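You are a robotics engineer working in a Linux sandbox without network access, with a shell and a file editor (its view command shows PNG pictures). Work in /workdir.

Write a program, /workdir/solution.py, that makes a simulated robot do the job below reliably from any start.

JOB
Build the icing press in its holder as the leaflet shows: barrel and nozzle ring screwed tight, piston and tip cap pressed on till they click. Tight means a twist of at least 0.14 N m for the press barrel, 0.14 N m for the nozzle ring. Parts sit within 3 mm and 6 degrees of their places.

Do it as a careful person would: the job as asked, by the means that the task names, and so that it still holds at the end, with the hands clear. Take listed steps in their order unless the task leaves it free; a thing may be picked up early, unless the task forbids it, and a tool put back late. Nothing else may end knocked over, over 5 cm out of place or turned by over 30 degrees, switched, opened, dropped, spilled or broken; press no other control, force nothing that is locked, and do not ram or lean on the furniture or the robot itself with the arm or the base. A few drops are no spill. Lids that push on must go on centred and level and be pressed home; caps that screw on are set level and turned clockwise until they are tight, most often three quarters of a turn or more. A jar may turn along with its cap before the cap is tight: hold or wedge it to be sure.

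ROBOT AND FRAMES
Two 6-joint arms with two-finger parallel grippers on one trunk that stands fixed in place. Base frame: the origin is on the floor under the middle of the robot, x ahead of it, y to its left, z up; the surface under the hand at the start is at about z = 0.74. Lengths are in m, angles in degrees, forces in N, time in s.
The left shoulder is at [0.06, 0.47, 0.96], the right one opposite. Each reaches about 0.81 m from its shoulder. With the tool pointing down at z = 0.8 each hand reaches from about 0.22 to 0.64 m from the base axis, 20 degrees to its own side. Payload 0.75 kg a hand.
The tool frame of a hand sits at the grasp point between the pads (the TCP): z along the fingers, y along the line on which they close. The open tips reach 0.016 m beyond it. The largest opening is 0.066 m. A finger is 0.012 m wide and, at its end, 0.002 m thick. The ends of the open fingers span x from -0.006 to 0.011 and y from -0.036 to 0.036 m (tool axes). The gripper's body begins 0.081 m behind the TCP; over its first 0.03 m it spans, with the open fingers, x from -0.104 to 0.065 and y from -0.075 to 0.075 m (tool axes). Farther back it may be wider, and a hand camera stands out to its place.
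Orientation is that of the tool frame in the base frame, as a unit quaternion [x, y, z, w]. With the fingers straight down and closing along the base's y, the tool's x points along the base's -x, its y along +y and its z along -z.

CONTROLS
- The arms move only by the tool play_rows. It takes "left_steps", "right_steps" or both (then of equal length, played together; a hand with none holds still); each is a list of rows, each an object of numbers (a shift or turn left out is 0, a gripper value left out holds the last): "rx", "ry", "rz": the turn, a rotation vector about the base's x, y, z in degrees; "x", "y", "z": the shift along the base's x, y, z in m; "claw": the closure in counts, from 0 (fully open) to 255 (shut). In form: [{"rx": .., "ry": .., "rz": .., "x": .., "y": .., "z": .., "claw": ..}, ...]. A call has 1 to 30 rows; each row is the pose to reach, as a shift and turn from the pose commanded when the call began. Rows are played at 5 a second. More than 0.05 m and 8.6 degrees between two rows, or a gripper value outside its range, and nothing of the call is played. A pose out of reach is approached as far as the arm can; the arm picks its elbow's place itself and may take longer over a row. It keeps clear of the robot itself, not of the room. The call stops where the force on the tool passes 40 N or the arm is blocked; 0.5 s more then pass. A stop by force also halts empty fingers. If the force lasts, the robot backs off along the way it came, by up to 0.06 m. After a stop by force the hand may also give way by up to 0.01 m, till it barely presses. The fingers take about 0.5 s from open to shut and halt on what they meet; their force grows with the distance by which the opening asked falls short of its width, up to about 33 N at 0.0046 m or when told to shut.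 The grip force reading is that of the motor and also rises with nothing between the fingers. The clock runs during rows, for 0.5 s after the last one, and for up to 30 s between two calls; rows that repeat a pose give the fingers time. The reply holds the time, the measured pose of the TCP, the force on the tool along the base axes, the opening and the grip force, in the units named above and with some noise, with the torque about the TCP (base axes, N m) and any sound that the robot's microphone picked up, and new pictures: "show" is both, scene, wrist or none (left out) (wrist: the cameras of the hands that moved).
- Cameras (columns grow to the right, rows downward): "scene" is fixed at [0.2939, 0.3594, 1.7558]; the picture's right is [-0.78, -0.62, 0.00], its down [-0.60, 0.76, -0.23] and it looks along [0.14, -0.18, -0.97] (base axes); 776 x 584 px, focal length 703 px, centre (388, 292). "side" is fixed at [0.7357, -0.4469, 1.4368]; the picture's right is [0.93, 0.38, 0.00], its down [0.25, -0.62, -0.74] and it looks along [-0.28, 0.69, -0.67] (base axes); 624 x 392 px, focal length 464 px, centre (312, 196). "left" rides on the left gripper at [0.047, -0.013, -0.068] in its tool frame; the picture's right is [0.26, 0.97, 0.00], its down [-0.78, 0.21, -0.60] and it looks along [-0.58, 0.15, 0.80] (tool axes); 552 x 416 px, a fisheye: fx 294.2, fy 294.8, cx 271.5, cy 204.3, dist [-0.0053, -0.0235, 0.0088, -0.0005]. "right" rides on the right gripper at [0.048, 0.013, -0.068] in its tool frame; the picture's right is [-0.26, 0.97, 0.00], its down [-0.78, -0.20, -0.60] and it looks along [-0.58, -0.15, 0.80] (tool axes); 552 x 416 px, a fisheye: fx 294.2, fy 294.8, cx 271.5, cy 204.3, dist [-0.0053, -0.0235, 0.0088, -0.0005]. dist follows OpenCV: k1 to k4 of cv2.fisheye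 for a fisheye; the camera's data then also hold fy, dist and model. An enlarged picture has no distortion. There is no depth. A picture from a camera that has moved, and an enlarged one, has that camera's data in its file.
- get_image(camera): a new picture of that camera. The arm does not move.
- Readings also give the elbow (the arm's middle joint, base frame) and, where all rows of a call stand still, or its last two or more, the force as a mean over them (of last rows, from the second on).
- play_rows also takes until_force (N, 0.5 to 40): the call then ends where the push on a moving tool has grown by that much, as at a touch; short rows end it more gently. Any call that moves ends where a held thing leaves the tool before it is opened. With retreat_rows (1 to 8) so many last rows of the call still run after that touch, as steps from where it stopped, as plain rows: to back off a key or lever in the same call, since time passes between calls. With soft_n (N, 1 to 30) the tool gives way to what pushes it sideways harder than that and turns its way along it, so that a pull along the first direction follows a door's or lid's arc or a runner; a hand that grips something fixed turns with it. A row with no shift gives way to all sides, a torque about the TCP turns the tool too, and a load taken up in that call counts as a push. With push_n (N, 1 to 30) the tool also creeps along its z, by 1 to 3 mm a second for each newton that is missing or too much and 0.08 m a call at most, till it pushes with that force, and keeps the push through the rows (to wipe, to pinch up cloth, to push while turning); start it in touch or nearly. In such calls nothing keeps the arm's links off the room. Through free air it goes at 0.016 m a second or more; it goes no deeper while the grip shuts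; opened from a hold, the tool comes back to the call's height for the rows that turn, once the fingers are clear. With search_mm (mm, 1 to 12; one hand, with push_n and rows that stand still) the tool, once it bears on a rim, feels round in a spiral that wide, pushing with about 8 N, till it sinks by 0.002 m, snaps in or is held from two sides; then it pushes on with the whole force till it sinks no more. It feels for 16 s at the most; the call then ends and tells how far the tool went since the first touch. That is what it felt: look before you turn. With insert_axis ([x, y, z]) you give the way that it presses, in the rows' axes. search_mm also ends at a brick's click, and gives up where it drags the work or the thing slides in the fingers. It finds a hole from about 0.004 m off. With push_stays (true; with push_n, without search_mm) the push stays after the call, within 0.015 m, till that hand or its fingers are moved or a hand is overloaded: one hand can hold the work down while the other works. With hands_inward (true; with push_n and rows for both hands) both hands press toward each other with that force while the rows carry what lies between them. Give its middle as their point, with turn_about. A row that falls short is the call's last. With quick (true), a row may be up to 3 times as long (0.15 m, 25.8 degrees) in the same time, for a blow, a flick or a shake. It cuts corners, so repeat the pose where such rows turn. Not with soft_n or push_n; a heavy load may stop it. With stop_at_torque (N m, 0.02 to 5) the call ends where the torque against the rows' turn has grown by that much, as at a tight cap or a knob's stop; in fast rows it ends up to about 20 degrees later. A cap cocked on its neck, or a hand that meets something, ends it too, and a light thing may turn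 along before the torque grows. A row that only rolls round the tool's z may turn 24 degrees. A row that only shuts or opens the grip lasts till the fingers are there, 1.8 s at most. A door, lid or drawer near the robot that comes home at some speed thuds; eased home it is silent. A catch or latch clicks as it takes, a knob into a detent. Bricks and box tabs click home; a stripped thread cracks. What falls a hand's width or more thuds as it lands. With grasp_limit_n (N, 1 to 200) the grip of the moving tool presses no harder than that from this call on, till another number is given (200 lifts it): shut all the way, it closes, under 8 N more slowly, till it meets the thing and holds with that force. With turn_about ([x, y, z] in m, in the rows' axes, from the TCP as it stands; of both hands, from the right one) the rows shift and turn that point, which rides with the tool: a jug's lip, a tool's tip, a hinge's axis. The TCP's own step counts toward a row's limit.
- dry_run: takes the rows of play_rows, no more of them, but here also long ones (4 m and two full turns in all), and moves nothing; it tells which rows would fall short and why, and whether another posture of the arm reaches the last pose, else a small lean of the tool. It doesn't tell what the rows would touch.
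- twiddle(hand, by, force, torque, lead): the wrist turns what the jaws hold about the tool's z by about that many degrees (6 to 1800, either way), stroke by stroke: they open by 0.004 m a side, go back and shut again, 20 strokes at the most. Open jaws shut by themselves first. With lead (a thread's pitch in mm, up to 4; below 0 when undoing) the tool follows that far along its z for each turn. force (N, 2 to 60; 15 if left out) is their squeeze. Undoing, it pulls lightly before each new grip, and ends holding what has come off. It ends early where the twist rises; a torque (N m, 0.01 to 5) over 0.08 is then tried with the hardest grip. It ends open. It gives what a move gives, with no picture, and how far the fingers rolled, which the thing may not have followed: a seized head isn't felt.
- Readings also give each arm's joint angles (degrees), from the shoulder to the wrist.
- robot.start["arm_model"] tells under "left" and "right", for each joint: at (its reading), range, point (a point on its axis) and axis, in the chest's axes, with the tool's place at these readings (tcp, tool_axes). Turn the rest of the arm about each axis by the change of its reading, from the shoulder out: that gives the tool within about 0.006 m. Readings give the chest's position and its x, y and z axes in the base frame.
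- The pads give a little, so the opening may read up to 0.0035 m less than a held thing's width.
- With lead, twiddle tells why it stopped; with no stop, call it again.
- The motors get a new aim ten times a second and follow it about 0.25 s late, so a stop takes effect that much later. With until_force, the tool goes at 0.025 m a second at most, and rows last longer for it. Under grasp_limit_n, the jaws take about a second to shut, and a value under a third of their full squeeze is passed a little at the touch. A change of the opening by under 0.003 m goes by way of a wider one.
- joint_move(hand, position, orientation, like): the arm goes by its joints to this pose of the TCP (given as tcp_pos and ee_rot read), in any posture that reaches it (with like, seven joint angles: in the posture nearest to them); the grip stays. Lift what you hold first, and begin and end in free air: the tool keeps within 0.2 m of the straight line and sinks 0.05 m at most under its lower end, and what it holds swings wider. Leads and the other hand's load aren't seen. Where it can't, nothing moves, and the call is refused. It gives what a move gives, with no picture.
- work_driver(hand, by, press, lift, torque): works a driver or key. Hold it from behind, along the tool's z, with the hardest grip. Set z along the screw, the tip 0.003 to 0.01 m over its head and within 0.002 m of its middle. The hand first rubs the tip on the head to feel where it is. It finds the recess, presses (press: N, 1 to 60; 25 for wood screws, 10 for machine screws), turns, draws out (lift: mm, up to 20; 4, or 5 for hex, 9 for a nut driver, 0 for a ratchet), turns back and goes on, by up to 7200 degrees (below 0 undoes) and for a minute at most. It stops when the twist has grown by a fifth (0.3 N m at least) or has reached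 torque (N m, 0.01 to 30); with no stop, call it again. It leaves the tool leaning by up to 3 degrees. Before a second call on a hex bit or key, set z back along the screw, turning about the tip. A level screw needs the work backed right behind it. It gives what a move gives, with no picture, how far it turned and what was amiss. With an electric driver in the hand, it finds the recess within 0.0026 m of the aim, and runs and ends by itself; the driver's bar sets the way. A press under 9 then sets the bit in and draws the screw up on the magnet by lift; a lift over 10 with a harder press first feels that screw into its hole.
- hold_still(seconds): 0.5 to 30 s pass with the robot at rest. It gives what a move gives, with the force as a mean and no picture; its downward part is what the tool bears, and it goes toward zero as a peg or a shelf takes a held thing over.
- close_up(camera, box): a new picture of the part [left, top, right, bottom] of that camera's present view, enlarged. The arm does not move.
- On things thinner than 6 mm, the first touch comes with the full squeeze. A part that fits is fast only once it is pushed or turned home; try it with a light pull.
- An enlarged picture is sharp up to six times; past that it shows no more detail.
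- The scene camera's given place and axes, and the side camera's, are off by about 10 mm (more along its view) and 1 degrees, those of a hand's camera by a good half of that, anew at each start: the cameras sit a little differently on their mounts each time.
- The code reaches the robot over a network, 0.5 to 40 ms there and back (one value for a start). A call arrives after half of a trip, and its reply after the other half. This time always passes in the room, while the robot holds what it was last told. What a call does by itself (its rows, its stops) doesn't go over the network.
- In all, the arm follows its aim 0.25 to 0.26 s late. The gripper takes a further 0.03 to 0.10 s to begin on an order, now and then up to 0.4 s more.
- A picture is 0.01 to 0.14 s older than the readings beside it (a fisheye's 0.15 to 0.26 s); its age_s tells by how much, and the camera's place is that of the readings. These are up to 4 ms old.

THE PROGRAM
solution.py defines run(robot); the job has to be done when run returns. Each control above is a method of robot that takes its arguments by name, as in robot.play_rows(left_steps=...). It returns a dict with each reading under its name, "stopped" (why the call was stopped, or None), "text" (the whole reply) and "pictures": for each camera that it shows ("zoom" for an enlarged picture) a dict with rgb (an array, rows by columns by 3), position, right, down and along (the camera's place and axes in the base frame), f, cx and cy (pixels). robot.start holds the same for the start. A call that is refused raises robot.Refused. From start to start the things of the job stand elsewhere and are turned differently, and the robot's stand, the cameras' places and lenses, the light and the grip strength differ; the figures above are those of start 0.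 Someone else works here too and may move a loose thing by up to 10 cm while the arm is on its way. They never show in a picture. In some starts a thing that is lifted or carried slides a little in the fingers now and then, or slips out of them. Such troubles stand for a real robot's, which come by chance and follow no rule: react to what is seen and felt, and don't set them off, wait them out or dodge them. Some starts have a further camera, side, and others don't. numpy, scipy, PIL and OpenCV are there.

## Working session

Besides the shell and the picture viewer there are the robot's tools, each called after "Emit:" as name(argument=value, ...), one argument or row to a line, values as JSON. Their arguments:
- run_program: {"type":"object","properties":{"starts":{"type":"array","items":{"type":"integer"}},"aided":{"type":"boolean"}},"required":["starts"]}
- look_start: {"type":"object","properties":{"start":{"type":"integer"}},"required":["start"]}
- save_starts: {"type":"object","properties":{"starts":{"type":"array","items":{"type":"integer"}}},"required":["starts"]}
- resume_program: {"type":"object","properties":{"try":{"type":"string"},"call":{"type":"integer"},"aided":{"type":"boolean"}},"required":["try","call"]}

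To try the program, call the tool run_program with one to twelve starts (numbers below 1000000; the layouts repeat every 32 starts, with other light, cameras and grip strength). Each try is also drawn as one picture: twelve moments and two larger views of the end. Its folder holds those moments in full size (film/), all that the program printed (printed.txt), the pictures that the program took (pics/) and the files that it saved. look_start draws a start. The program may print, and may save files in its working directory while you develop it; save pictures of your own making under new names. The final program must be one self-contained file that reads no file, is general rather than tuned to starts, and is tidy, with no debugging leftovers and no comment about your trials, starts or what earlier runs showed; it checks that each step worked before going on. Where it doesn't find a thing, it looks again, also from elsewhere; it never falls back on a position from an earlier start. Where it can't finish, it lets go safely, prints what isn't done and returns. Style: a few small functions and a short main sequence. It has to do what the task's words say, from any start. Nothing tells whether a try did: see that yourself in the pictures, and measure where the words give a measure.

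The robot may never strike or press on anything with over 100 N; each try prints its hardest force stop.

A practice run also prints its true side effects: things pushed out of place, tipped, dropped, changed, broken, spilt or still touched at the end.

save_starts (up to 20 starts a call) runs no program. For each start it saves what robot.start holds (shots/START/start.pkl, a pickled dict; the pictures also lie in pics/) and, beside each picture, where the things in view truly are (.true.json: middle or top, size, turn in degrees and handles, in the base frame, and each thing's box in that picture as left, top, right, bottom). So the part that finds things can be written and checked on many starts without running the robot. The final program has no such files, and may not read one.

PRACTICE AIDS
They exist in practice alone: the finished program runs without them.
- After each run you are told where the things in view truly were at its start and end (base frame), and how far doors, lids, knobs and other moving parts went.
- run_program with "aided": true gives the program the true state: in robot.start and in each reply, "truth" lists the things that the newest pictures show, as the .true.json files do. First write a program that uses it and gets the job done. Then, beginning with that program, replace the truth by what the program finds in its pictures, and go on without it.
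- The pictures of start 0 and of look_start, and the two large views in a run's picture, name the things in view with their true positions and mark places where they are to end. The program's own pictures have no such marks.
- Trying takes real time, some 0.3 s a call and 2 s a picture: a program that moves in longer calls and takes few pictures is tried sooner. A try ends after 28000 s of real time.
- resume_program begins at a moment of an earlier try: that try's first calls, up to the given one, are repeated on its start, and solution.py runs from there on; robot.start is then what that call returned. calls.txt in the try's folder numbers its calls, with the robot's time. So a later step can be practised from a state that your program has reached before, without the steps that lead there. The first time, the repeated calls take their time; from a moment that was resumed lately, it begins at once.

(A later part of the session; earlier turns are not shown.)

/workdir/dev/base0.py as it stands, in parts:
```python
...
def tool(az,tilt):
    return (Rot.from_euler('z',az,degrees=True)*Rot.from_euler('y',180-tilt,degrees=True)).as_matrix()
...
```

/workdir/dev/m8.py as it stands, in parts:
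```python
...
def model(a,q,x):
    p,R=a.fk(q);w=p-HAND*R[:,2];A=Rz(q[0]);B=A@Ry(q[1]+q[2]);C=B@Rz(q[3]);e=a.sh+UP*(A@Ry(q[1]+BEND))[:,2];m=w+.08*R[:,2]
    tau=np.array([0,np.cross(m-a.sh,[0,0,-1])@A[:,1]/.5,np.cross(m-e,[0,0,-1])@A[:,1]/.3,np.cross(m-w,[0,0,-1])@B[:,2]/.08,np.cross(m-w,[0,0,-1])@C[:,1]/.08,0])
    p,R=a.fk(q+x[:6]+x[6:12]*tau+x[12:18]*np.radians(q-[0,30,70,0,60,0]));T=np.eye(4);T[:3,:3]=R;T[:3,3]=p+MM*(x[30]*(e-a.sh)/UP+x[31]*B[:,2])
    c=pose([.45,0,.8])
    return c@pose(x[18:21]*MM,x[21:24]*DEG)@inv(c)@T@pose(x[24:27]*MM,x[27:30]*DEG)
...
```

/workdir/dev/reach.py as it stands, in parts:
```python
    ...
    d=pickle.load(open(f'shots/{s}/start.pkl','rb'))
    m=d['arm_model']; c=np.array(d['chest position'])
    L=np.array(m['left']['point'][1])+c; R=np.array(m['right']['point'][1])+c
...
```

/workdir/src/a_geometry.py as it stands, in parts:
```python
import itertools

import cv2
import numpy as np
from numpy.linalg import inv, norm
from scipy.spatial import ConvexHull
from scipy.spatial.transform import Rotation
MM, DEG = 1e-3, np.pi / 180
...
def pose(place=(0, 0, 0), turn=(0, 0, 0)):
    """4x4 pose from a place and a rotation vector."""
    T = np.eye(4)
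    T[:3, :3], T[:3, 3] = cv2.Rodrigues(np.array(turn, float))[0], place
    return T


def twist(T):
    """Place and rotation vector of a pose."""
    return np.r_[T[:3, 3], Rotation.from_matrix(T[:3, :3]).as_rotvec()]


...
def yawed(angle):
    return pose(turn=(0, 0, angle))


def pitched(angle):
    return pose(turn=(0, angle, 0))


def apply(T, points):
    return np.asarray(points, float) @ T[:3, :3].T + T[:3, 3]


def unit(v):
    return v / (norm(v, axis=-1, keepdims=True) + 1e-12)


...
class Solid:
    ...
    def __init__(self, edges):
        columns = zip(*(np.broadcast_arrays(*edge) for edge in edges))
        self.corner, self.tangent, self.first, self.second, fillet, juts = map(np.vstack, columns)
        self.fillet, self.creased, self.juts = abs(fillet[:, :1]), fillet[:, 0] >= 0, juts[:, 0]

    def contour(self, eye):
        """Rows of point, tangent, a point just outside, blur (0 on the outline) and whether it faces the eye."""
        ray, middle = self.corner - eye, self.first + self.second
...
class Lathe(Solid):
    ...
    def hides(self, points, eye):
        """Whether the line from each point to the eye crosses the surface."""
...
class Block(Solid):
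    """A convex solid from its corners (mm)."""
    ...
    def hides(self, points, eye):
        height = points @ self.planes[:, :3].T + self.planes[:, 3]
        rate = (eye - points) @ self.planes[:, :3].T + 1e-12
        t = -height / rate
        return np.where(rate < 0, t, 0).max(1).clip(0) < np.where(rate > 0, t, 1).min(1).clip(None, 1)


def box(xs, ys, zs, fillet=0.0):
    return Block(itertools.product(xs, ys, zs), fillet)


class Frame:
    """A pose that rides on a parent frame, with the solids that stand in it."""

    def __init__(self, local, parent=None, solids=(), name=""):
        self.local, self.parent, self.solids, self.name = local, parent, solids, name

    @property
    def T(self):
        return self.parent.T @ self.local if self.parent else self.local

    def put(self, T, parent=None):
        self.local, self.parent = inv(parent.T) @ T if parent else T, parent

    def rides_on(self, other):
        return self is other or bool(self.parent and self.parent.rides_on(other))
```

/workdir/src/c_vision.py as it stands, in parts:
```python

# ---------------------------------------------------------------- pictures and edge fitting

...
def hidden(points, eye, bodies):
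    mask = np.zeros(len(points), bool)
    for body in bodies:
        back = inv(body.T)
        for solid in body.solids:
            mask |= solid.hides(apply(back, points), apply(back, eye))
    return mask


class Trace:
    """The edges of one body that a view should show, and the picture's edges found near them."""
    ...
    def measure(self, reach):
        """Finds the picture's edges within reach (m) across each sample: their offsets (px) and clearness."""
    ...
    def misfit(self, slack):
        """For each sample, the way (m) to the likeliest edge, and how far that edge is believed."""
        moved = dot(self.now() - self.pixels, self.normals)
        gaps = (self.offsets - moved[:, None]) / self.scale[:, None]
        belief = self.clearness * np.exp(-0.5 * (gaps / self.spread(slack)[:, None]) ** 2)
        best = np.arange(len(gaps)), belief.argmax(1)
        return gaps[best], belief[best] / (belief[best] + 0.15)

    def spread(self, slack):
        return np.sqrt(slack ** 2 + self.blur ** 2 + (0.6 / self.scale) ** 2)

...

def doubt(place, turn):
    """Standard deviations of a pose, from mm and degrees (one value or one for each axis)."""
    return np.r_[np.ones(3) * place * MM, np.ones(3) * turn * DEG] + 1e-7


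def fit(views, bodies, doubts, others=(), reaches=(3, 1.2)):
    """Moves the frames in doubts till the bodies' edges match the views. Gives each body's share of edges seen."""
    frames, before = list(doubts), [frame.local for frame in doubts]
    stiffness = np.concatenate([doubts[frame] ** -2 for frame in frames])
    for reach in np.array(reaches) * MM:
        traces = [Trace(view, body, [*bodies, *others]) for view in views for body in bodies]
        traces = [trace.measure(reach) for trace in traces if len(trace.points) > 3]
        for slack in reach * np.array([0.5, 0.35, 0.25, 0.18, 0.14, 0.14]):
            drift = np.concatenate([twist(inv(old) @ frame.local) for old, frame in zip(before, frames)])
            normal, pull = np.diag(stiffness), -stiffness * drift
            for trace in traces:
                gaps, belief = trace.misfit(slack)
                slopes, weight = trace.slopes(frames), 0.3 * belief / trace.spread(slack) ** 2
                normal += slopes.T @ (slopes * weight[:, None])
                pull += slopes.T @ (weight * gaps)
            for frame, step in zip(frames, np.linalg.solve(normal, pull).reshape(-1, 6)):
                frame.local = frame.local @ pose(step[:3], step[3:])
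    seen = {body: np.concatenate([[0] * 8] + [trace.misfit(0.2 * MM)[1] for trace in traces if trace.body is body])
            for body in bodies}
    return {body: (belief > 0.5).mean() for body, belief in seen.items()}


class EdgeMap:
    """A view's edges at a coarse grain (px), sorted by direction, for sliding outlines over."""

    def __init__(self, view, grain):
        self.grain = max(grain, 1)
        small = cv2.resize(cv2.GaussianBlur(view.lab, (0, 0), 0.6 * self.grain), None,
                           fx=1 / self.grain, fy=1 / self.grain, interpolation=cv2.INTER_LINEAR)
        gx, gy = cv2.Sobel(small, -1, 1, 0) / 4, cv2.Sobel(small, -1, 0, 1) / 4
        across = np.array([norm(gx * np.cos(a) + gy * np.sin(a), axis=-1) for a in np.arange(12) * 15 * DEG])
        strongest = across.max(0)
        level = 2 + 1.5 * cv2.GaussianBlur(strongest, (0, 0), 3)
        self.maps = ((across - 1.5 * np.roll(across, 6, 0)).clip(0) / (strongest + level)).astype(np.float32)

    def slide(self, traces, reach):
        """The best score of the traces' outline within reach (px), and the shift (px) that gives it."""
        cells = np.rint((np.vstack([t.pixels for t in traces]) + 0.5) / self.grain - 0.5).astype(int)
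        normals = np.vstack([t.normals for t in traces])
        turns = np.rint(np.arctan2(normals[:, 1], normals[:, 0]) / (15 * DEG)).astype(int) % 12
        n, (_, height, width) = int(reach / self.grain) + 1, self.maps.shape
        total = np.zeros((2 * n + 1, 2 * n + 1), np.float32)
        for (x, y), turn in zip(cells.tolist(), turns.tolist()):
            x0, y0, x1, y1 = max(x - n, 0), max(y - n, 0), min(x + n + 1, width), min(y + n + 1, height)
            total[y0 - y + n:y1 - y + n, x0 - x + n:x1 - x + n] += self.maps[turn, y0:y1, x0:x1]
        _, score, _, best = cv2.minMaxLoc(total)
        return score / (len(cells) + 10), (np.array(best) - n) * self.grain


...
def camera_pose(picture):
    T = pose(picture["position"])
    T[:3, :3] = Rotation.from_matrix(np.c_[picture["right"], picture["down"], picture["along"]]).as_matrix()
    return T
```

```bash
cd /workdir && cat $(ls -d runs/* | tail -1)/log.txt
```

```text
move [ 0.16 -0.48 -0.00 -0.03  0.23  0.44] [-0.16  0.48  0.00  0.03 -0.23 -0.44] [-0.30 -1.40 -4.00] [-0.50 -0.20  1.60]
hold [ 0.14 -0.56  0.01 -0.05  0.04  0.42] [-0.14  0.56 -0.01  0.05 -0.04 -0.42] [-0.60 -0.80 -4.60] [ 0.10  0.30  1.90]
hold [ 0.17 -0.63  0.02 -0.12 -0.05  0.46] [-0.17  0.63 -0.02  0.12  0.05 -0.46] [-0.80 -0.60 -5.10] [-0.40  0.10  0.70]
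hold [ 0.21 -0.60 -0.17 -0.12  0.11  0.47] [-0.21  0.60  0.17  0.12 -0.11 -0.47] [-1.30 -0.70 -5.80] [ 0.40 -0.80 -0.20]
stil [ 0.21 -0.57 -0.23 -0.12  0.14  0.47] [-0.21  0.57  0.23  0.12 -0.14 -0.47] [-1.40 -0.60 -5.90] [ 0.70  0.00  0.60]
stil [ 0.20 -0.57 -0.27 -0.12  0.18  0.46] [-0.20  0.57  0.27  0.12 -0.18 -0.46] [-1.40 -0.50 -6.10] [ 0.10 -0.50  1.00]
stil [ 0.21 -0.56 -0.31 -0.12  0.21  0.47] [-0.21  0.56  0.31  0.12 -0.21 -0.47] [-1.50 -0.50 -6.20] [ 0.00  0.30  0.20]
stil [ 0.19 -0.62 -0.22 -0.08  0.08  0.43] [-0.19  0.62  0.22  0.08 -0.08 -0.43] [-1.50 -0.40 -6.30] [-0.30 -0.70  0.00]
st20 [ 0.15 -0.66 -0.25 -0.03  0.05  0.39] [-0.15  0.66  0.25  0.03 -0.05 -0.39] [-1.60 -0.10 -6.80] [-0.30  0.00  0.50]
cent [ 0.00 -1.10 -0.57  0.19 -0.15  0.00] [-0.15  0.67  0.27 -0.16  0.11 -0.39] [-2.50 -0.20 -6.90] [-0.30 -0.60  0.80]
cent [ 0.00 -1.10 -0.56  0.19 -0.17  0.00] [-0.15  0.66  0.26 -0.16  0.12 -0.39] [-2.50 -0.20 -6.80] [-0.80  0.60  0.20]
cent [ 0.00 -1.09 -0.54  0.19 -0.19  0.00] [-0.15  0.66  0.25 -0.16  0.14 -0.39] [-2.50 -0.20 -6.70] [ 0.10  0.10  0.00]
i  3 [ 0.08 -0.91 -0.36  0.17  0.11  0.18] [-0.15  0.71  0.22 -0.08 -0.10 -0.51] [-1.60 -0.60 -7.00] [-0.20 -1.00 -0.40]
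i  4 [ 0.10 -0.77 -0.41  0.04  0.23  0.08] [-0.14  0.64  0.33  0.08 -0.20 -0.39] [-1.30 -0.10 -7.00] [ 0.60 -0.20  1.40]
i  5 [ 0.15 -0.65 -0.53  0.02  0.48  0.14] [-0.17  0.60  0.49  0.12 -0.43 -0.42] [-1.30 -0.20 -7.50] [ 1.50 -1.60 -0.60]
i  6 [ 0.21 -0.63 -0.44  0.03 -0.09  0.19] [-0.20  0.66  0.46  0.13  0.15 -0.45] [-2.90  0.90 -7.80] [-1.20  1.50  0.30]
i  7 [ 0.22 -0.60 -0.33  0.05 -0.09  0.20] [-0.19  0.71  0.40  0.13  0.17 -0.45] [-2.70  0.80 -7.90] [-0.50  1.40  0.30]
i  8 [ 0.20 -0.57 -0.22  0.18 -0.04  0.15] [-0.14  0.76  0.34  0.02  0.14 -0.38] [-2.40  0.60 -8.00] [-1.20 -0.70  0.90]
i  9 [ 0.20 -0.53 -0.25 -0.09 -0.13  0.20] [-0.12  0.80  0.42  0.30  0.25 -0.41] [-2.20  2.00 -8.70] [-1.20  1.20  0.40]
i 10 [ 0.19 -0.40 -0.32 -0.00  0.10  0.17] [-0.08  0.74  0.54  0.24  0.03 -0.36] [-2.00  1.90 -8.90] [ 0.50  0.30  1.40]
i 11 [ 0.24 -0.44 -0.25  0.03 -0.14  0.21] [-0.10  0.86  0.53  0.22  0.29 -0.38] [-2.80  2.30 -9.80] [ 0.50  0.70  0.70]
i 12 [ 0.26 -0.36 -0.26  0.05 -0.06  0.22] [-0.09  0.86  0.59  0.22  0.23 -0.37] [-2.80  2.40 -10.10] [-1.00  0.40 -0.10]
i 13 [ 0.19 -0.52 -0.20  0.09 -0.17  0.14] [ 0.00  1.10  0.58  0.21  0.36 -0.27] [-2.70  3.30 -12.00] [-1.90  1.10  0.10]
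i 14 [ 0.21 -0.51 -0.21  0.11 -0.02  0.16] [ 0.00  1.17  0.64  0.21  0.23 -0.27] [-2.60  3.20 -12.90] [ 0.70 -1.00  1.00]
i 15 [ 0.24 -0.45 -0.18  0.13  0.03  0.18] [ 0.00  1.18  0.67  0.21  0.19 -0.27] [-2.60  3.20 -13.10] [ 0.00 -1.00  0.70]
move [ 0.02 -1.97 -1.01 -0.21 -0.04 -0.17] [-0.02  1.97  1.01  0.21  0.04  0.17] [-3.80  4.00 -21.30] [ 0.30 -0.70 -0.70]
hold [-0.04 -1.87 -1.00 -0.04  0.03 -0.16] [ 0.04  1.87  1.00  0.04 -0.03  0.16] [-3.60  3.70 -20.40] [ 0.80 -0.20 -2.60]
hold [ 0.02 -1.94 -0.75 -0.03 -0.14 -0.11] [-0.02  1.94  0.75  0.03  0.14  0.11] [-3.50  3.00 -19.80] [ 0.20  0.00 -1.70]
hold [ 0.03 -1.78 -0.85 -0.12  0.02 -0.07] [-0.03  1.78  0.85  0.12 -0.02  0.07] [-3.30  3.00 -19.00] [ 0.20 -0.40 -1.30]
stil [ 0.04 -1.80 -0.78 -0.12 -0.03 -0.07] [-0.04  1.80  0.78  0.12  0.03  0.07] [-3.20  2.90 -18.80] [ 1.70 -1.10 -1.80]
stil [ 0.04 -1.80 -0.74 -0.12 -0.08 -0.06] [-0.04  1.80  0.74  0.12  0.08  0.06] [-3.20  2.80 -18.60] [ 0.40 -0.60 -0.60]
stil [ 0.01 -1.75 -0.73 -0.05  0.01 -0.11] [-0.01  1.75  0.73  0.05 -0.01  0.11] [-2.90  2.60 -18.10] [ 0.50 -0.30 -1.60]
stil [ 0.02 -1.75 -0.68 -0.05 -0.04 -0.10] [-0.02  1.75  0.68  0.05  0.04  0.10] [-2.90  2.50 -17.90] [ 1.70 -0.30 -1.10]
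st20 [ 0.06 -1.69 -0.61 -0.09 -0.07 -0.06] [-0.06  1.69  0.61  0.09  0.07  0.06] [-2.80  2.20 -17.00] [ 0.40 -0.80 -1.00]
cent [ 0.02 -1.11 -0.51 -0.11 -0.07  0.04] [-0.08  1.70  0.57  0.20  0.13  0.02] [-2.70  2.40 -16.90] [-0.30  0.50 -0.40]
cent [ 0.01 -1.10 -0.53 -0.11 -0.06  0.03] [-0.07  1.69  0.59  0.20  0.13  0.03] [-2.70  2.50 -16.90] [-1.00  0.50 -0.80]
cent [ 0.02 -1.11 -0.50 -0.11 -0.08  0.04] [-0.08  1.70  0.55  0.20  0.15  0.02] [-2.70  2.40 -16.80] [-0.70  0.90 -1.10]
i  3 [-0.09 -1.31 -0.68  0.20 -0.12 -0.13] [-0.04  1.67  0.58 -0.17  0.14  0.13] [-3.40  1.70 -16.70] [-1.00  0.70 -0.60]
i  4 [-0.10 -1.43 -0.64  0.07 -0.24 -0.11] [-0.06  1.70  0.48 -0.06  0.24  0.08] [-3.20  1.80 -16.50] [-1.00  0.70 -1.30]
i  5 [-0.09 -1.47 -0.72  0.04  0.09 -0.09] [-0.09  1.67  0.51 -0.05 -0.12  0.05] [-2.50  0.90 -16.40] [ 2.20 -1.00 -0.70]
i  6 [-0.12 -1.51 -0.80  0.02  0.08 -0.11] [-0.09  1.63  0.55 -0.05 -0.12  0.05] [-2.60  1.00 -16.30] [ 0.10 -0.40 -0.90]
i  7 [-0.16 -1.59 -0.83  0.04 -0.08 -0.15] [-0.08  1.63  0.52 -0.09  0.02  0.07] [-2.90  1.20 -16.10] [-0.40  0.10 -2.10]
i  8 [-0.16 -1.61 -0.93 -0.02  0.00 -0.14] [-0.10  1.57  0.57 -0.05 -0.08  0.04] [-2.80  1.10 -15.90] [ 1.40 -0.70 -0.60]
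i  9 [-0.17 -1.74 -0.73 -0.11 -0.37 -0.13] [-0.12  1.62  0.32  0.02  0.27  0.01] [-2.80  1.20 -15.00] [-0.50  0.90 -2.10]
i 10 [-0.26 -1.78 -0.75  0.03  0.10 -0.25] [-0.05  1.59  0.29 -0.14 -0.21  0.11] [-1.40  0.00 -14.60] [ 1.90 -1.90 -0.70]
i 11 [-0.26 -1.78 -0.88 -0.03  0.19 -0.24] [-0.08  1.51  0.36 -0.10 -0.32  0.08] [-1.40 -0.10 -14.40] [ 0.90 -0.50 -1.80]
i 12 [-0.21 -1.93 -0.82 -0.07 -0.12 -0.17] [-0.16  1.59  0.25 -0.08 -0.03 -0.01] [-2.20 -0.20 -14.40] [ 1.50 -0.90 -1.90]
i 13 [-0.15 -1.93 -0.79 -0.07 -0.05 -0.11] [-0.25  1.50  0.17 -0.11 -0.12 -0.09] [-2.20 -1.30 -13.30] [ 0.30 -1.20 -1.80]
i 14 [-0.20 -1.91 -0.90 -0.02  0.04 -0.17] [-0.22  1.40  0.23 -0.17 -0.23 -0.05] [-2.10 -1.40 -12.80] [ 1.10 -0.80 -1.30]
i 15 [-0.19 -1.90 -0.80 -0.08 -0.11 -0.14] [-0.26  1.31  0.08 -0.13 -0.09 -0.10] [-2.00 -1.70 -11.30] [ 1.10 -1.40 -0.70]
j0   [-0.01 -1.09 -0.46 -0.15 -0.03  0.06] [-0.29  1.31 -0.01  0.02 -0.07 -0.16] [-1.60 -1.70 -10.80] [ 2.10 -0.60  0.80]
j0   [ 0.05 -1.08 -0.49 -0.15 -0.02  0.07] [-0.30  1.29  0.02  0.02 -0.08 -0.17] [-1.70 -1.70 -10.80] [ 1.90 -0.80 -0.20]
j0   [ 0.07 -1.03 -0.58 -0.08  0.17  0.03] [-0.27  1.25  0.11 -0.05 -0.27 -0.13] [-1.50 -1.90 -10.90] [ 1.30 -1.50  1.00]
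j0   [ 0.12 -1.03 -0.58 -0.08  0.17  0.03] [-0.27  1.25  0.11 -0.05 -0.27 -0.13] [-1.50 -1.90 -10.90] [-0.10 -0.10  0.20]
j0   [ 0.17 -1.03 -0.58 -0.08  0.17  0.03] [-0.27  1.25  0.11 -0.05 -0.27 -0.13] [-1.50 -1.90 -10.90] [ 0.50 -0.40 -0.50]
j0   [ 0.21 -1.02 -0.60 -0.08  0.18  0.02] [-0.26  1.23  0.13 -0.05 -0.28 -0.12] [-1.50 -1.80 -10.90] [ 1.40 -1.00  1.10]
j0   [ 0.26 -1.02 -0.60 -0.08  0.18  0.02] [-0.26  1.23  0.13 -0.05 -0.28 -0.12] [-1.50 -1.80 -10.90] [ 1.10 -0.90 -0.60]
j0   [ 0.31 -1.02 -0.60 -0.08  0.18  0.02] [-0.26  1.23  0.13 -0.05 -0.28 -0.12] [-1.50 -1.80 -10.90] [ 0.70 -1.00  0.30]
j0   [ 0.22 -1.06 -0.58  0.07  0.13  0.10] [-0.11  1.27  0.11 -0.20 -0.23 -0.20] [-1.10 -1.20 -11.10] [ 0.00  0.30  0.90]
j0   [ 0.27 -1.06 -0.58  0.07  0.13  0.10] [-0.11  1.27  0.11 -0.20 -0.23 -0.20] [-1.10 -1.20 -11.10] [ 0.40 -1.50 -0.60]
j0   [ 0.31 -1.04 -0.60  0.07  0.14  0.09] [-0.11  1.26  0.13 -0.20 -0.24 -0.19] [-1.10 -1.10 -11.10] [ 0.20 -1.10  0.50]
j0   [ 0.25 -1.01 -0.66  0.18  0.21  0.07] [-0.00  1.22  0.19 -0.31 -0.30 -0.17] [-0.80 -0.70 -11.10] [ 0.00 -0.90 -0.20]
j1   [-0.00 -0.59 -0.59 -0.02  0.37  0.00] [-0.00  1.20  0.23 -0.29 -0.67 -0.17] [ 0.10 -1.40 -11.10] [-0.20 -0.30  0.50]
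j1   [ 0.01 -0.62 -0.53  0.07  0.18 -0.00] [-0.01  1.27  0.17 -0.37 -0.47 -0.17] [-0.50 -1.40 -11.40] [-1.30  0.20  0.80]
j1   [ 0.01 -0.60 -0.50  0.07  0.17 -0.00] [-0.01  1.30  0.14 -0.37 -0.47 -0.17] [-0.40 -1.50 -11.50] [-0.10  0.30  0.60]
j1   [-0.02 -0.55 -0.51  0.14  0.34 -0.05] [ 0.02  1.30  0.15 -0.44 -0.64 -0.12] [-0.00 -1.80 -11.60] [ 0.40 -0.90  1.00]
j1   [-0.01 -0.49 -0.56  0.14  0.38 -0.04] [ 0.01  1.30  0.20 -0.44 -0.68 -0.13] [-0.10 -1.80 -11.80] [ 0.90 -0.60  0.80]
j1   [-0.04 -0.51 -0.47  0.18  0.25 -0.07] [ 0.04  1.36  0.11 -0.48 -0.55 -0.09] [-0.10 -1.70 -11.90] [-0.40 -0.20  1.00]
j1   [-0.04 -0.43 -0.52  0.18  0.27 -0.08] [ 0.04  1.33  0.16 -0.48 -0.57 -0.09] [-0.20 -1.60 -11.90] [-0.10  0.70  0.50]
j1   [-0.02 -0.62 -0.53  0.12  0.01 -0.04] [ 0.02  1.57  0.17 -0.43 -0.31 -0.12] [-1.00 -0.90 -13.90] [-2.60  2.90 -0.20]
j1   [-0.02 -0.57 -0.54  0.12  0.03 -0.04] [ 0.02  1.58  0.18 -0.43 -0.32 -0.12] [-1.00 -0.90 -14.00] [-1.90  0.80  0.80]
j1   [-0.01 -0.54 -0.52  0.12  0.02 -0.04] [ 0.01  1.59  0.16 -0.43 -0.32 -0.13] [-1.00 -1.00 -14.00] [-1.80  0.90  0.10]
j1   [-0.01 -0.49 -0.53  0.12  0.03 -0.04] [ 0.01  1.59  0.17 -0.43 -0.33 -0.13] [-1.00 -1.00 -14.10] [-1.30  1.20  0.00]
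j1   [-0.01 -0.47 -0.49  0.12  0.02 -0.03] [ 0.01  1.62  0.13 -0.43 -0.31 -0.13] [-0.90 -1.10 -14.10] [ 0.20  0.60 -0.30]
j2   [ 0.02 -1.07 -0.36 -0.03 -0.25  0.02] [-0.01  1.60  0.15 -0.41 -0.06 -0.16] [-1.70 -0.50 -14.00] [ 0.00 -0.70  0.60]
j2   [ 0.00 -1.06 -0.39 -0.15  0.13  0.03] [ 0.00  1.58  0.24 -0.28 -0.45 -0.17] [-0.60 -0.70 -14.30] [ 0.70  0.10 -0.10]
j2   [ 0.01 -1.04 -0.37 -0.15  0.14  0.04] [-0.00  1.56  0.26 -0.28 -0.46 -0.17] [-0.70 -0.70 -14.30] [ 0.50 -0.20  0.00]
j2   [-0.03 -1.04 -0.33 -0.04  0.20 -0.03] [ 0.04  1.57  0.28 -0.39 -0.51 -0.11] [-0.60 -0.80 -14.40] [ 1.40 -1.10  1.20]
j2   [ 0.04 -1.07 -0.23 -0.07 -0.07  0.05] [-0.03  1.60  0.23 -0.36 -0.25 -0.19] [-1.50 -0.70 -14.40] [ 0.30 -0.50 -1.10]
j2   [ 0.04 -1.08 -0.20 -0.07 -0.05  0.05] [-0.03  1.60  0.24 -0.36 -0.26 -0.19] [-1.50 -0.70 -14.50] [ 1.80 -0.60  0.50]
j2   [ 0.04 -1.05 -0.19 -0.07 -0.03  0.05] [-0.03  1.57  0.29 -0.36 -0.28 -0.18] [-1.60 -0.60 -14.50] [ 0.60 -0.70 -0.10]
j2   [ 0.04 -1.05 -0.15 -0.07 -0.02  0.05] [-0.03  1.58  0.30 -0.36 -0.30 -0.18] [-1.60 -0.60 -14.60] [-0.40 -0.70  1.20]
j2   [ 0.04 -1.09 -0.07 -0.07 -0.02  0.05] [-0.03  1.61  0.27 -0.36 -0.29 -0.19] [-1.50 -0.70 -14.70] [ 1.10 -0.30  0.70]
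j2   [ 0.05 -1.03 -0.37 -0.07  0.27  0.06] [-0.04  1.55  0.61 -0.37 -0.59 -0.20] [-2.00 -0.40 -16.00] [ 1.80 -1.60  0.60]
j2   [ 0.05 -1.04 -0.33 -0.07  0.29  0.06] [-0.04  1.56  0.62 -0.37 -0.60 -0.19] [-2.00 -0.40 -16.10] [ 1.90 -1.60  0.00]
j2   [ 0.05 -1.01 -0.34 -0.07  0.32  0.06] [-0.04  1.53  0.68 -0.37 -0.64 -0.19] [-2.10 -0.30 -16.20] [ 2.40 -2.30  0.30]
```

```bash
cd /workdir && python - <<'E'
import re
s=open('src/c_vision.py').read()
a=s.index('def doubt(');b=s.index('class EdgeMap')
s=s[:a]+'''def doubt(place, turn):
    """Covariance of a pose, from standard deviations in mm and degrees (one value, or one for each axis)."""
    return np.diag(np.r_[np.ones(3) * place * MM, np.ones(3) * turn * DEG] + 1e-6) ** 2


def fit(views, bodies, doubts, others=(), reaches=(3, 1.2), believed=None):
    """Moves the frames in doubts, which are believed to lie about where they are, till the bodies match the views.

    Leaves in each frame its remaining doubt, and in each body how many edge samples were in sight and the share seen.
    """
    frames = list(doubts)
    before = [(believed or {}).get(frame, frame.local) for frame in frames]
    stiffness = block_diag(*(inv(doubts[frame]) for frame in frames))
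    for reach in np.array(reaches) * MM:
        traces = [Trace(view, body, [*bodies, *others]) for view in views for body in bodies]
        traces = [trace.measure(reach) for trace in traces if len(trace.points) > 3]
        for slack in reach * np.array([0.5, 0.35, 0.25, 0.18, 0.14, 0.14]):
            drift = np.concatenate([twist(inv(old) @ frame.local) for old, frame in zip(before, frames)])
            normal, pull = stiffness.copy(), -stiffness @ drift
            for trace in traces:
                gaps, belief = trace.misfit(slack)
                slopes, weight = trace.slopes(frames), 0.3 * belief / trace.spread(slack) ** 2
                normal += slopes.T @ (slopes * weight[:, None])
                pull += slopes.T @ (weight * gaps)
            for frame, step in zip(frames, np.linalg.solve(normal, pull).reshape(-1, 6)):
                frame.local = frame.local @ pose(step[:3], step[3:])
    for i, frame in enumerate(frames):
        frame.doubt = inv(normal)[6 * i:6 * i + 6, 6 * i:6 * i + 6]
    for body in bodies:
        belief = np.concatenate([[]] + [trace.misfit(0.2 * MM)[1] for trace in traces if trace.body is body])
        body.in_sight, body.seen = len(belief), (belief > 0.5).sum() / (len(belief) + 8)


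'''+s[b:]
s=s.replace('''    for body in bodies:
        back = inv(body.T)
        for solid in body.solids:
            mask |= solid.hides(apply(back, points), apply(back, eye))
''','''    rays = unit(points - eye)
    for body in bodies:
        T = body.T
        for solid in body.solids:
            middle = apply(T, solid.middle) - eye
            near = middle @ middle - (rays @ middle) ** 2 < solid.radius ** 2
            if near.any():
                mask[near] |= solid.hides(apply(inv(T), points[near]), apply(inv(T), eye))
''')
open('src/c_vision.py','w').write(s)
s=open('src/a_geometry.py').read()
s=s.replace("from scipy.spatial import","from scipy.linalg import block_diag\nfrom scipy.spatial import",1).replace("import itertools\n","import itertools\nfrom collections import namedtuple\n")
s=s.replace("fillet[:, 0] >= 0, juts[:, 0]\n","fillet[:, 0] >= 0, juts[:, 0]\n        self.middle = (self.corner.min(0) + self.corner.max(0)) / 2\n        self.radius = norm(self.corner - self.middle, axis=1).max() + 3 * MM\n")
s=s.replace("local, parent, solids, name\n","local, parent, solids, name\n        self.doubt, self.in_sight, self.seen = None, 0, 0.0\n")
s=s.replace('''    def put(self''','''    @property
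    def place(self):
        return self.T[:3, 3]

    def put(self''')
open('src/a_geometry.py','w').write(s)
E
cat > src/d_arm.py <<'E'


# ---------------------------------------------------------------- the arms

UPPER, FORE, HAND = 0.30585, 0.3, 0.19975
LOWEST, HIGHEST = np.array([[-165, -85, 16, -165, 14, -166], [165, 79, 160, 165, 121, 166]]) * DEG
SLACK = np.array([0.22, 0.68, 0.44, 0.15, 0.15, 0.18]) * DEG
STIFFNESS = np.array([80, 80, 80, 10, 10, 10])
OPEN = 66 * MM
FINGERS = {s: [Block([(x, s * y, z) for x, z, ys in ((-0.8, 16, (0, 1.05)), (9.4, 16, (0, 1.05)), (-23.15, -48, (6.07, 28.3)),
                                                     (22.4, -48, (6.07, 28.3))) for y in ys], SOFT)] for s in (1, -1)}
KNUCKLES = {s: [Block([(x, s * y, z) for x, z, thick in ((0, -32, 21), (20, -32, 21), (33, -47, 26), (33, -81, 27), (0, -81, 27))
                       for y in (2, thick)]), box((-29, 20), (2 * s, 27 * s), (-81, -46))] for s in (1, -1)}


class Setback(Exception):
    """A step did not work out."""


def links(shoulder, q):
    """Poses of the upper arm, the forearm and the tool."""
    upper = pose(shoulder, (0, 0, q[0])) @ pitched(q[1])
    fore = upper @ pose((0, 0, UPPER), (0, q[2], 0))
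    return upper, fore, fore @ pose((0, 0, FORE), (0, 0, q[3])) @ pitched(q[4]) @ pose((0, 0, HAND), (0, 0, q[5]))


def joints(shoulder, T):
    """Joint angles, elbow up, for a pose of the tool; one out of reach is approached."""
    wrist = T[:3, 3] - HAND * T[:3, 2] - shoulder
    elbow = np.arccos(min((wrist @ wrist - UPPER ** 2 - FORE ** 2) / (2 * UPPER * FORE), np.cos(12 * DEG)))
    lift = np.arctan2(norm(wrist[:2]), wrist[2]) - np.arctan2(FORE * np.sin(elbow), UPPER + FORE * np.cos(elbow))
    swing = np.arctan2(wrist[1], wrist[0])
    R = (yawed(swing) @ pitched(lift + elbow)).T @ T
    return np.array([swing, lift, elbow, np.arctan2(R[1, 2], R[0, 2]), np.arccos(R[2, 2].clip(-1, 1)), np.arctan2(R[2, 1], -R[2, 0])])


def sag(q):
    """How far the arm's weight bends each joint away from its aim."""
    fore = FORE * np.sin(q[1] + q[2]) + 0.4 * HAND * np.sin(q[1] + q[2] + q[4])
    return np.array([0, 2.3 * (fore + UPPER * np.sin(q[1])), 1.9 * fore, 0, 0, 0]) * DEG


def derivative(T, varied):
    """Twists that lead from a pose to each of several poses, per 1e-4 of whatever was varied."""
    return np.array([twist(inv(T) @ other) for other in varied]).T / 1e-4


class Arm:
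    """One arm. It learns from its camera how the tool's true pose differs from the read one, and steers by that."""

    ERROR = np.r_[[2.5 * DEG] * 6, 0.7, 0.7, [12 * MM] * 3, [1 * MM] * 3, [0.5 * DEG] * 3]
    DRIFT = np.r_[[0.15 * DEG] * 6, 0, 0, [0.6 * MM] * 3, [0] * 6]

    def __init__(self, robot, side):
        self.robot, self.side, start = robot, side, robot.start
        self.shoulder = np.add(start["chest position"], start["arm_model"][side]["point"][1])
        self.error, self.error_doubt = 0 * self.ERROR, np.diag(self.ERROR ** 2)
        self.tool, self.q, self.trim, self.aim = Frame(pose()), None, np.zeros(6), None
        self.fingers = [Frame(pose(), self.tool, FINGERS[s], "finger") for s in (1, -1)]
        self.hand = self.fingers + [Frame(pose(), finger, KNUCKLES[s]) for finger, s in zip(self.fingers, (1, -1))]
        self.read(start)
        self.camera = Frame(inv(self.tool.T) @ camera_pose(start["pictures"][side]), self.tool)

    def true_pose(self, q, error=None):
        e = self.error if error is None else error
        bent = q + e[:6] + np.r_[0, e[6:8], 0, 0, 0] * sag(q)
        return links(self.shoulder + e[8:11], bent)[2] @ pose(e[11:14], e[14:])

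    def joints_for(self, T):
        """The readings at which the tool truly has this pose."""
        e = self.error
        q = bent = joints(self.shoulder + e[8:11], T @ inv(pose(e[11:14], e[14:]))) - e[:6]
        for _ in range(2):
            q = bent - np.r_[0, e[6:8], 0, 0, 0] * sag(q)
        return q

    def doubt(self):
        slopes = self.error_slopes()
        return slopes @ self.error_doubt @ slopes.T + doubt(0.3, 0.1)

    def error_slopes(self):
        return derivative(self.true_pose(self.q), [self.true_pose(self.q, self.error + 1e-4 * e) for e in np.eye(len(self.error))])

    def learn(self):
        """Takes the tool's freshly fitted pose into the error model."""
        before = self.doubt()
        for _ in range(3):
            slopes = self.error_slopes()
            gain = self.error_doubt @ slopes.T @ inv(slopes @ self.error_doubt @ slopes.T)
            self.error = self.error + gain @ twist(inv(self.true_pose(self.q)) @ self.tool.T)
        gain = self.error_doubt @ slopes.T @ inv(before)
        self.error_doubt = self.error_doubt - gain @ (before - self.tool.doubt) @ gain.T

    def read(self, reply):
        T = pose(reply[f"{self.side}_tcp_pos"], Rotation.from_quat(reply[f"{self.side}_ee_rot"]).as_rotvec())
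        q = joints(self.shoulder, T)
        if self.q is not None:
            self.error_doubt = self.error_doubt + np.diag(self.DRIFT ** 2) * min(norm(q - self.q), 1)
        self.q, self.width, self.reply = q, reply[f"{self.side}_gripper_width"], reply
        self.tool.put(self.true_pose(q))
        for finger, s in zip(self.fingers, (1, -1)):
            finger.local = pose((0, s * self.width / 2, 0))
        if reply["stopped"]:
            self.aim = None
            raise Setback(f"the {self.side} arm stopped: {reply['stopped']}")

    def reset_aim(self, q):
        """A move by the joints, after which the commanded pose is known."""
        T = links(self.shoulder, q)[2]
        self.read(self.robot.joint_move(hand=self.side, position=T[:3, 3].tolist(),
                                        orientation=Rotation.from_matrix(T[:3, :3]).as_quat().tolist()))
        self.aim = q

    def play(self, aims, claw=None, **options):
        """Commands these joint angles one after the other."""
        for first in range(0, len(aims), 30):
            start, rows = links(self.shoulder, self.aim)[2], []
            for aim in aims[first:first + 30]:
                self.aim = aim.clip(LOWEST - 2 * DEG, HIGHEST + 2 * DEG)
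                T = links(self.shoulder, self.aim)[2]
                step = np.r_[T[:3, 3] - start[:3, 3], twist(T @ inv(start))[3:] / DEG]
                rows.append(dict(zip(("x", "y", "z", "rx", "ry", "rz"), step.tolist())) | ({} if claw is None else {"claw": claw}))
            self.read(self.robot.play_rows(**{f"{self.side}_steps": rows}, **options))

    def lead(self, q, way=0.0):
        """The aim that brings the joints to q against weight and friction when they go this way."""
        return q - sag(q) + self.trim + SLACK * np.clip(way / (0.12 * DEG), -1, 1)

    def glide(self, path):
        """Goes through these readings."""
        aims = [self.aim]
        for a, b in zip([self.q, *path], path):
            count = 1 + int(max(abs(b - a)[:3].sum() / 2.6, abs(b - a).sum() / 6) / DEG)
            aims += [self.lead(q, b - a) for q in np.linspace(a, b, count + 1)[1:]]
        self.play([q for a, b in zip(aims, aims[1:]) for q in np.linspace(a, b, 2 + int(abs(b - a) @ [2, 2, 2, 1, 1, 1] / (8.7 * DEG)))[1:]])

    def settle(self, goal, within=0.5 * MM, tries=14):
        """Corrects till the fingertips are at the pose. Gives the way that is left."""
        q = self.joints_for(goal)
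        for _ in range(tries):
            self.glide([q])
            self.trim = (self.trim + 0.45 * (q - self.q)).clip(-0.5 * DEG, 0.5 * DEG)
            miss = apply(goal, TIP) - apply(self.tool.T, TIP)
            if norm(miss * [1, 1, 0.6]) < within:
                break
        return miss

    def rest(self, claw=None, rows=1, **options):
        """Aims where the arm is, so that it stands still."""
        self.play([self.lead(self.q)] * rows, claw, **options)

    def open(self, width):
        self.rest(int(np.clip(255 * (1 - width / OPEN), 0, 255)), rows=4)

    def wrench_aim(self, point, force, torque=(0, 0, 0)):
        """By how much the aim has to change for the tool to exert this force through a point, and this torque."""
        T = self.tool.T
        slopes = derivative(T, [self.true_pose(self.q + 1e-4 * e) for e in np.eye(6)])
        return np.r_[force @ T[:3, :3], (torque + np.cross(point - T[:3, 3], force)) @ T[:3, :3]] @ slopes / STIFFNESS
E
sed -i 's/^OPEN = 66 \* MM/OPEN, TIP = 66 * MM, np.array([4.3, 0, 16]) * MM/' src/d_arm.py
```

```text
(no output)
```

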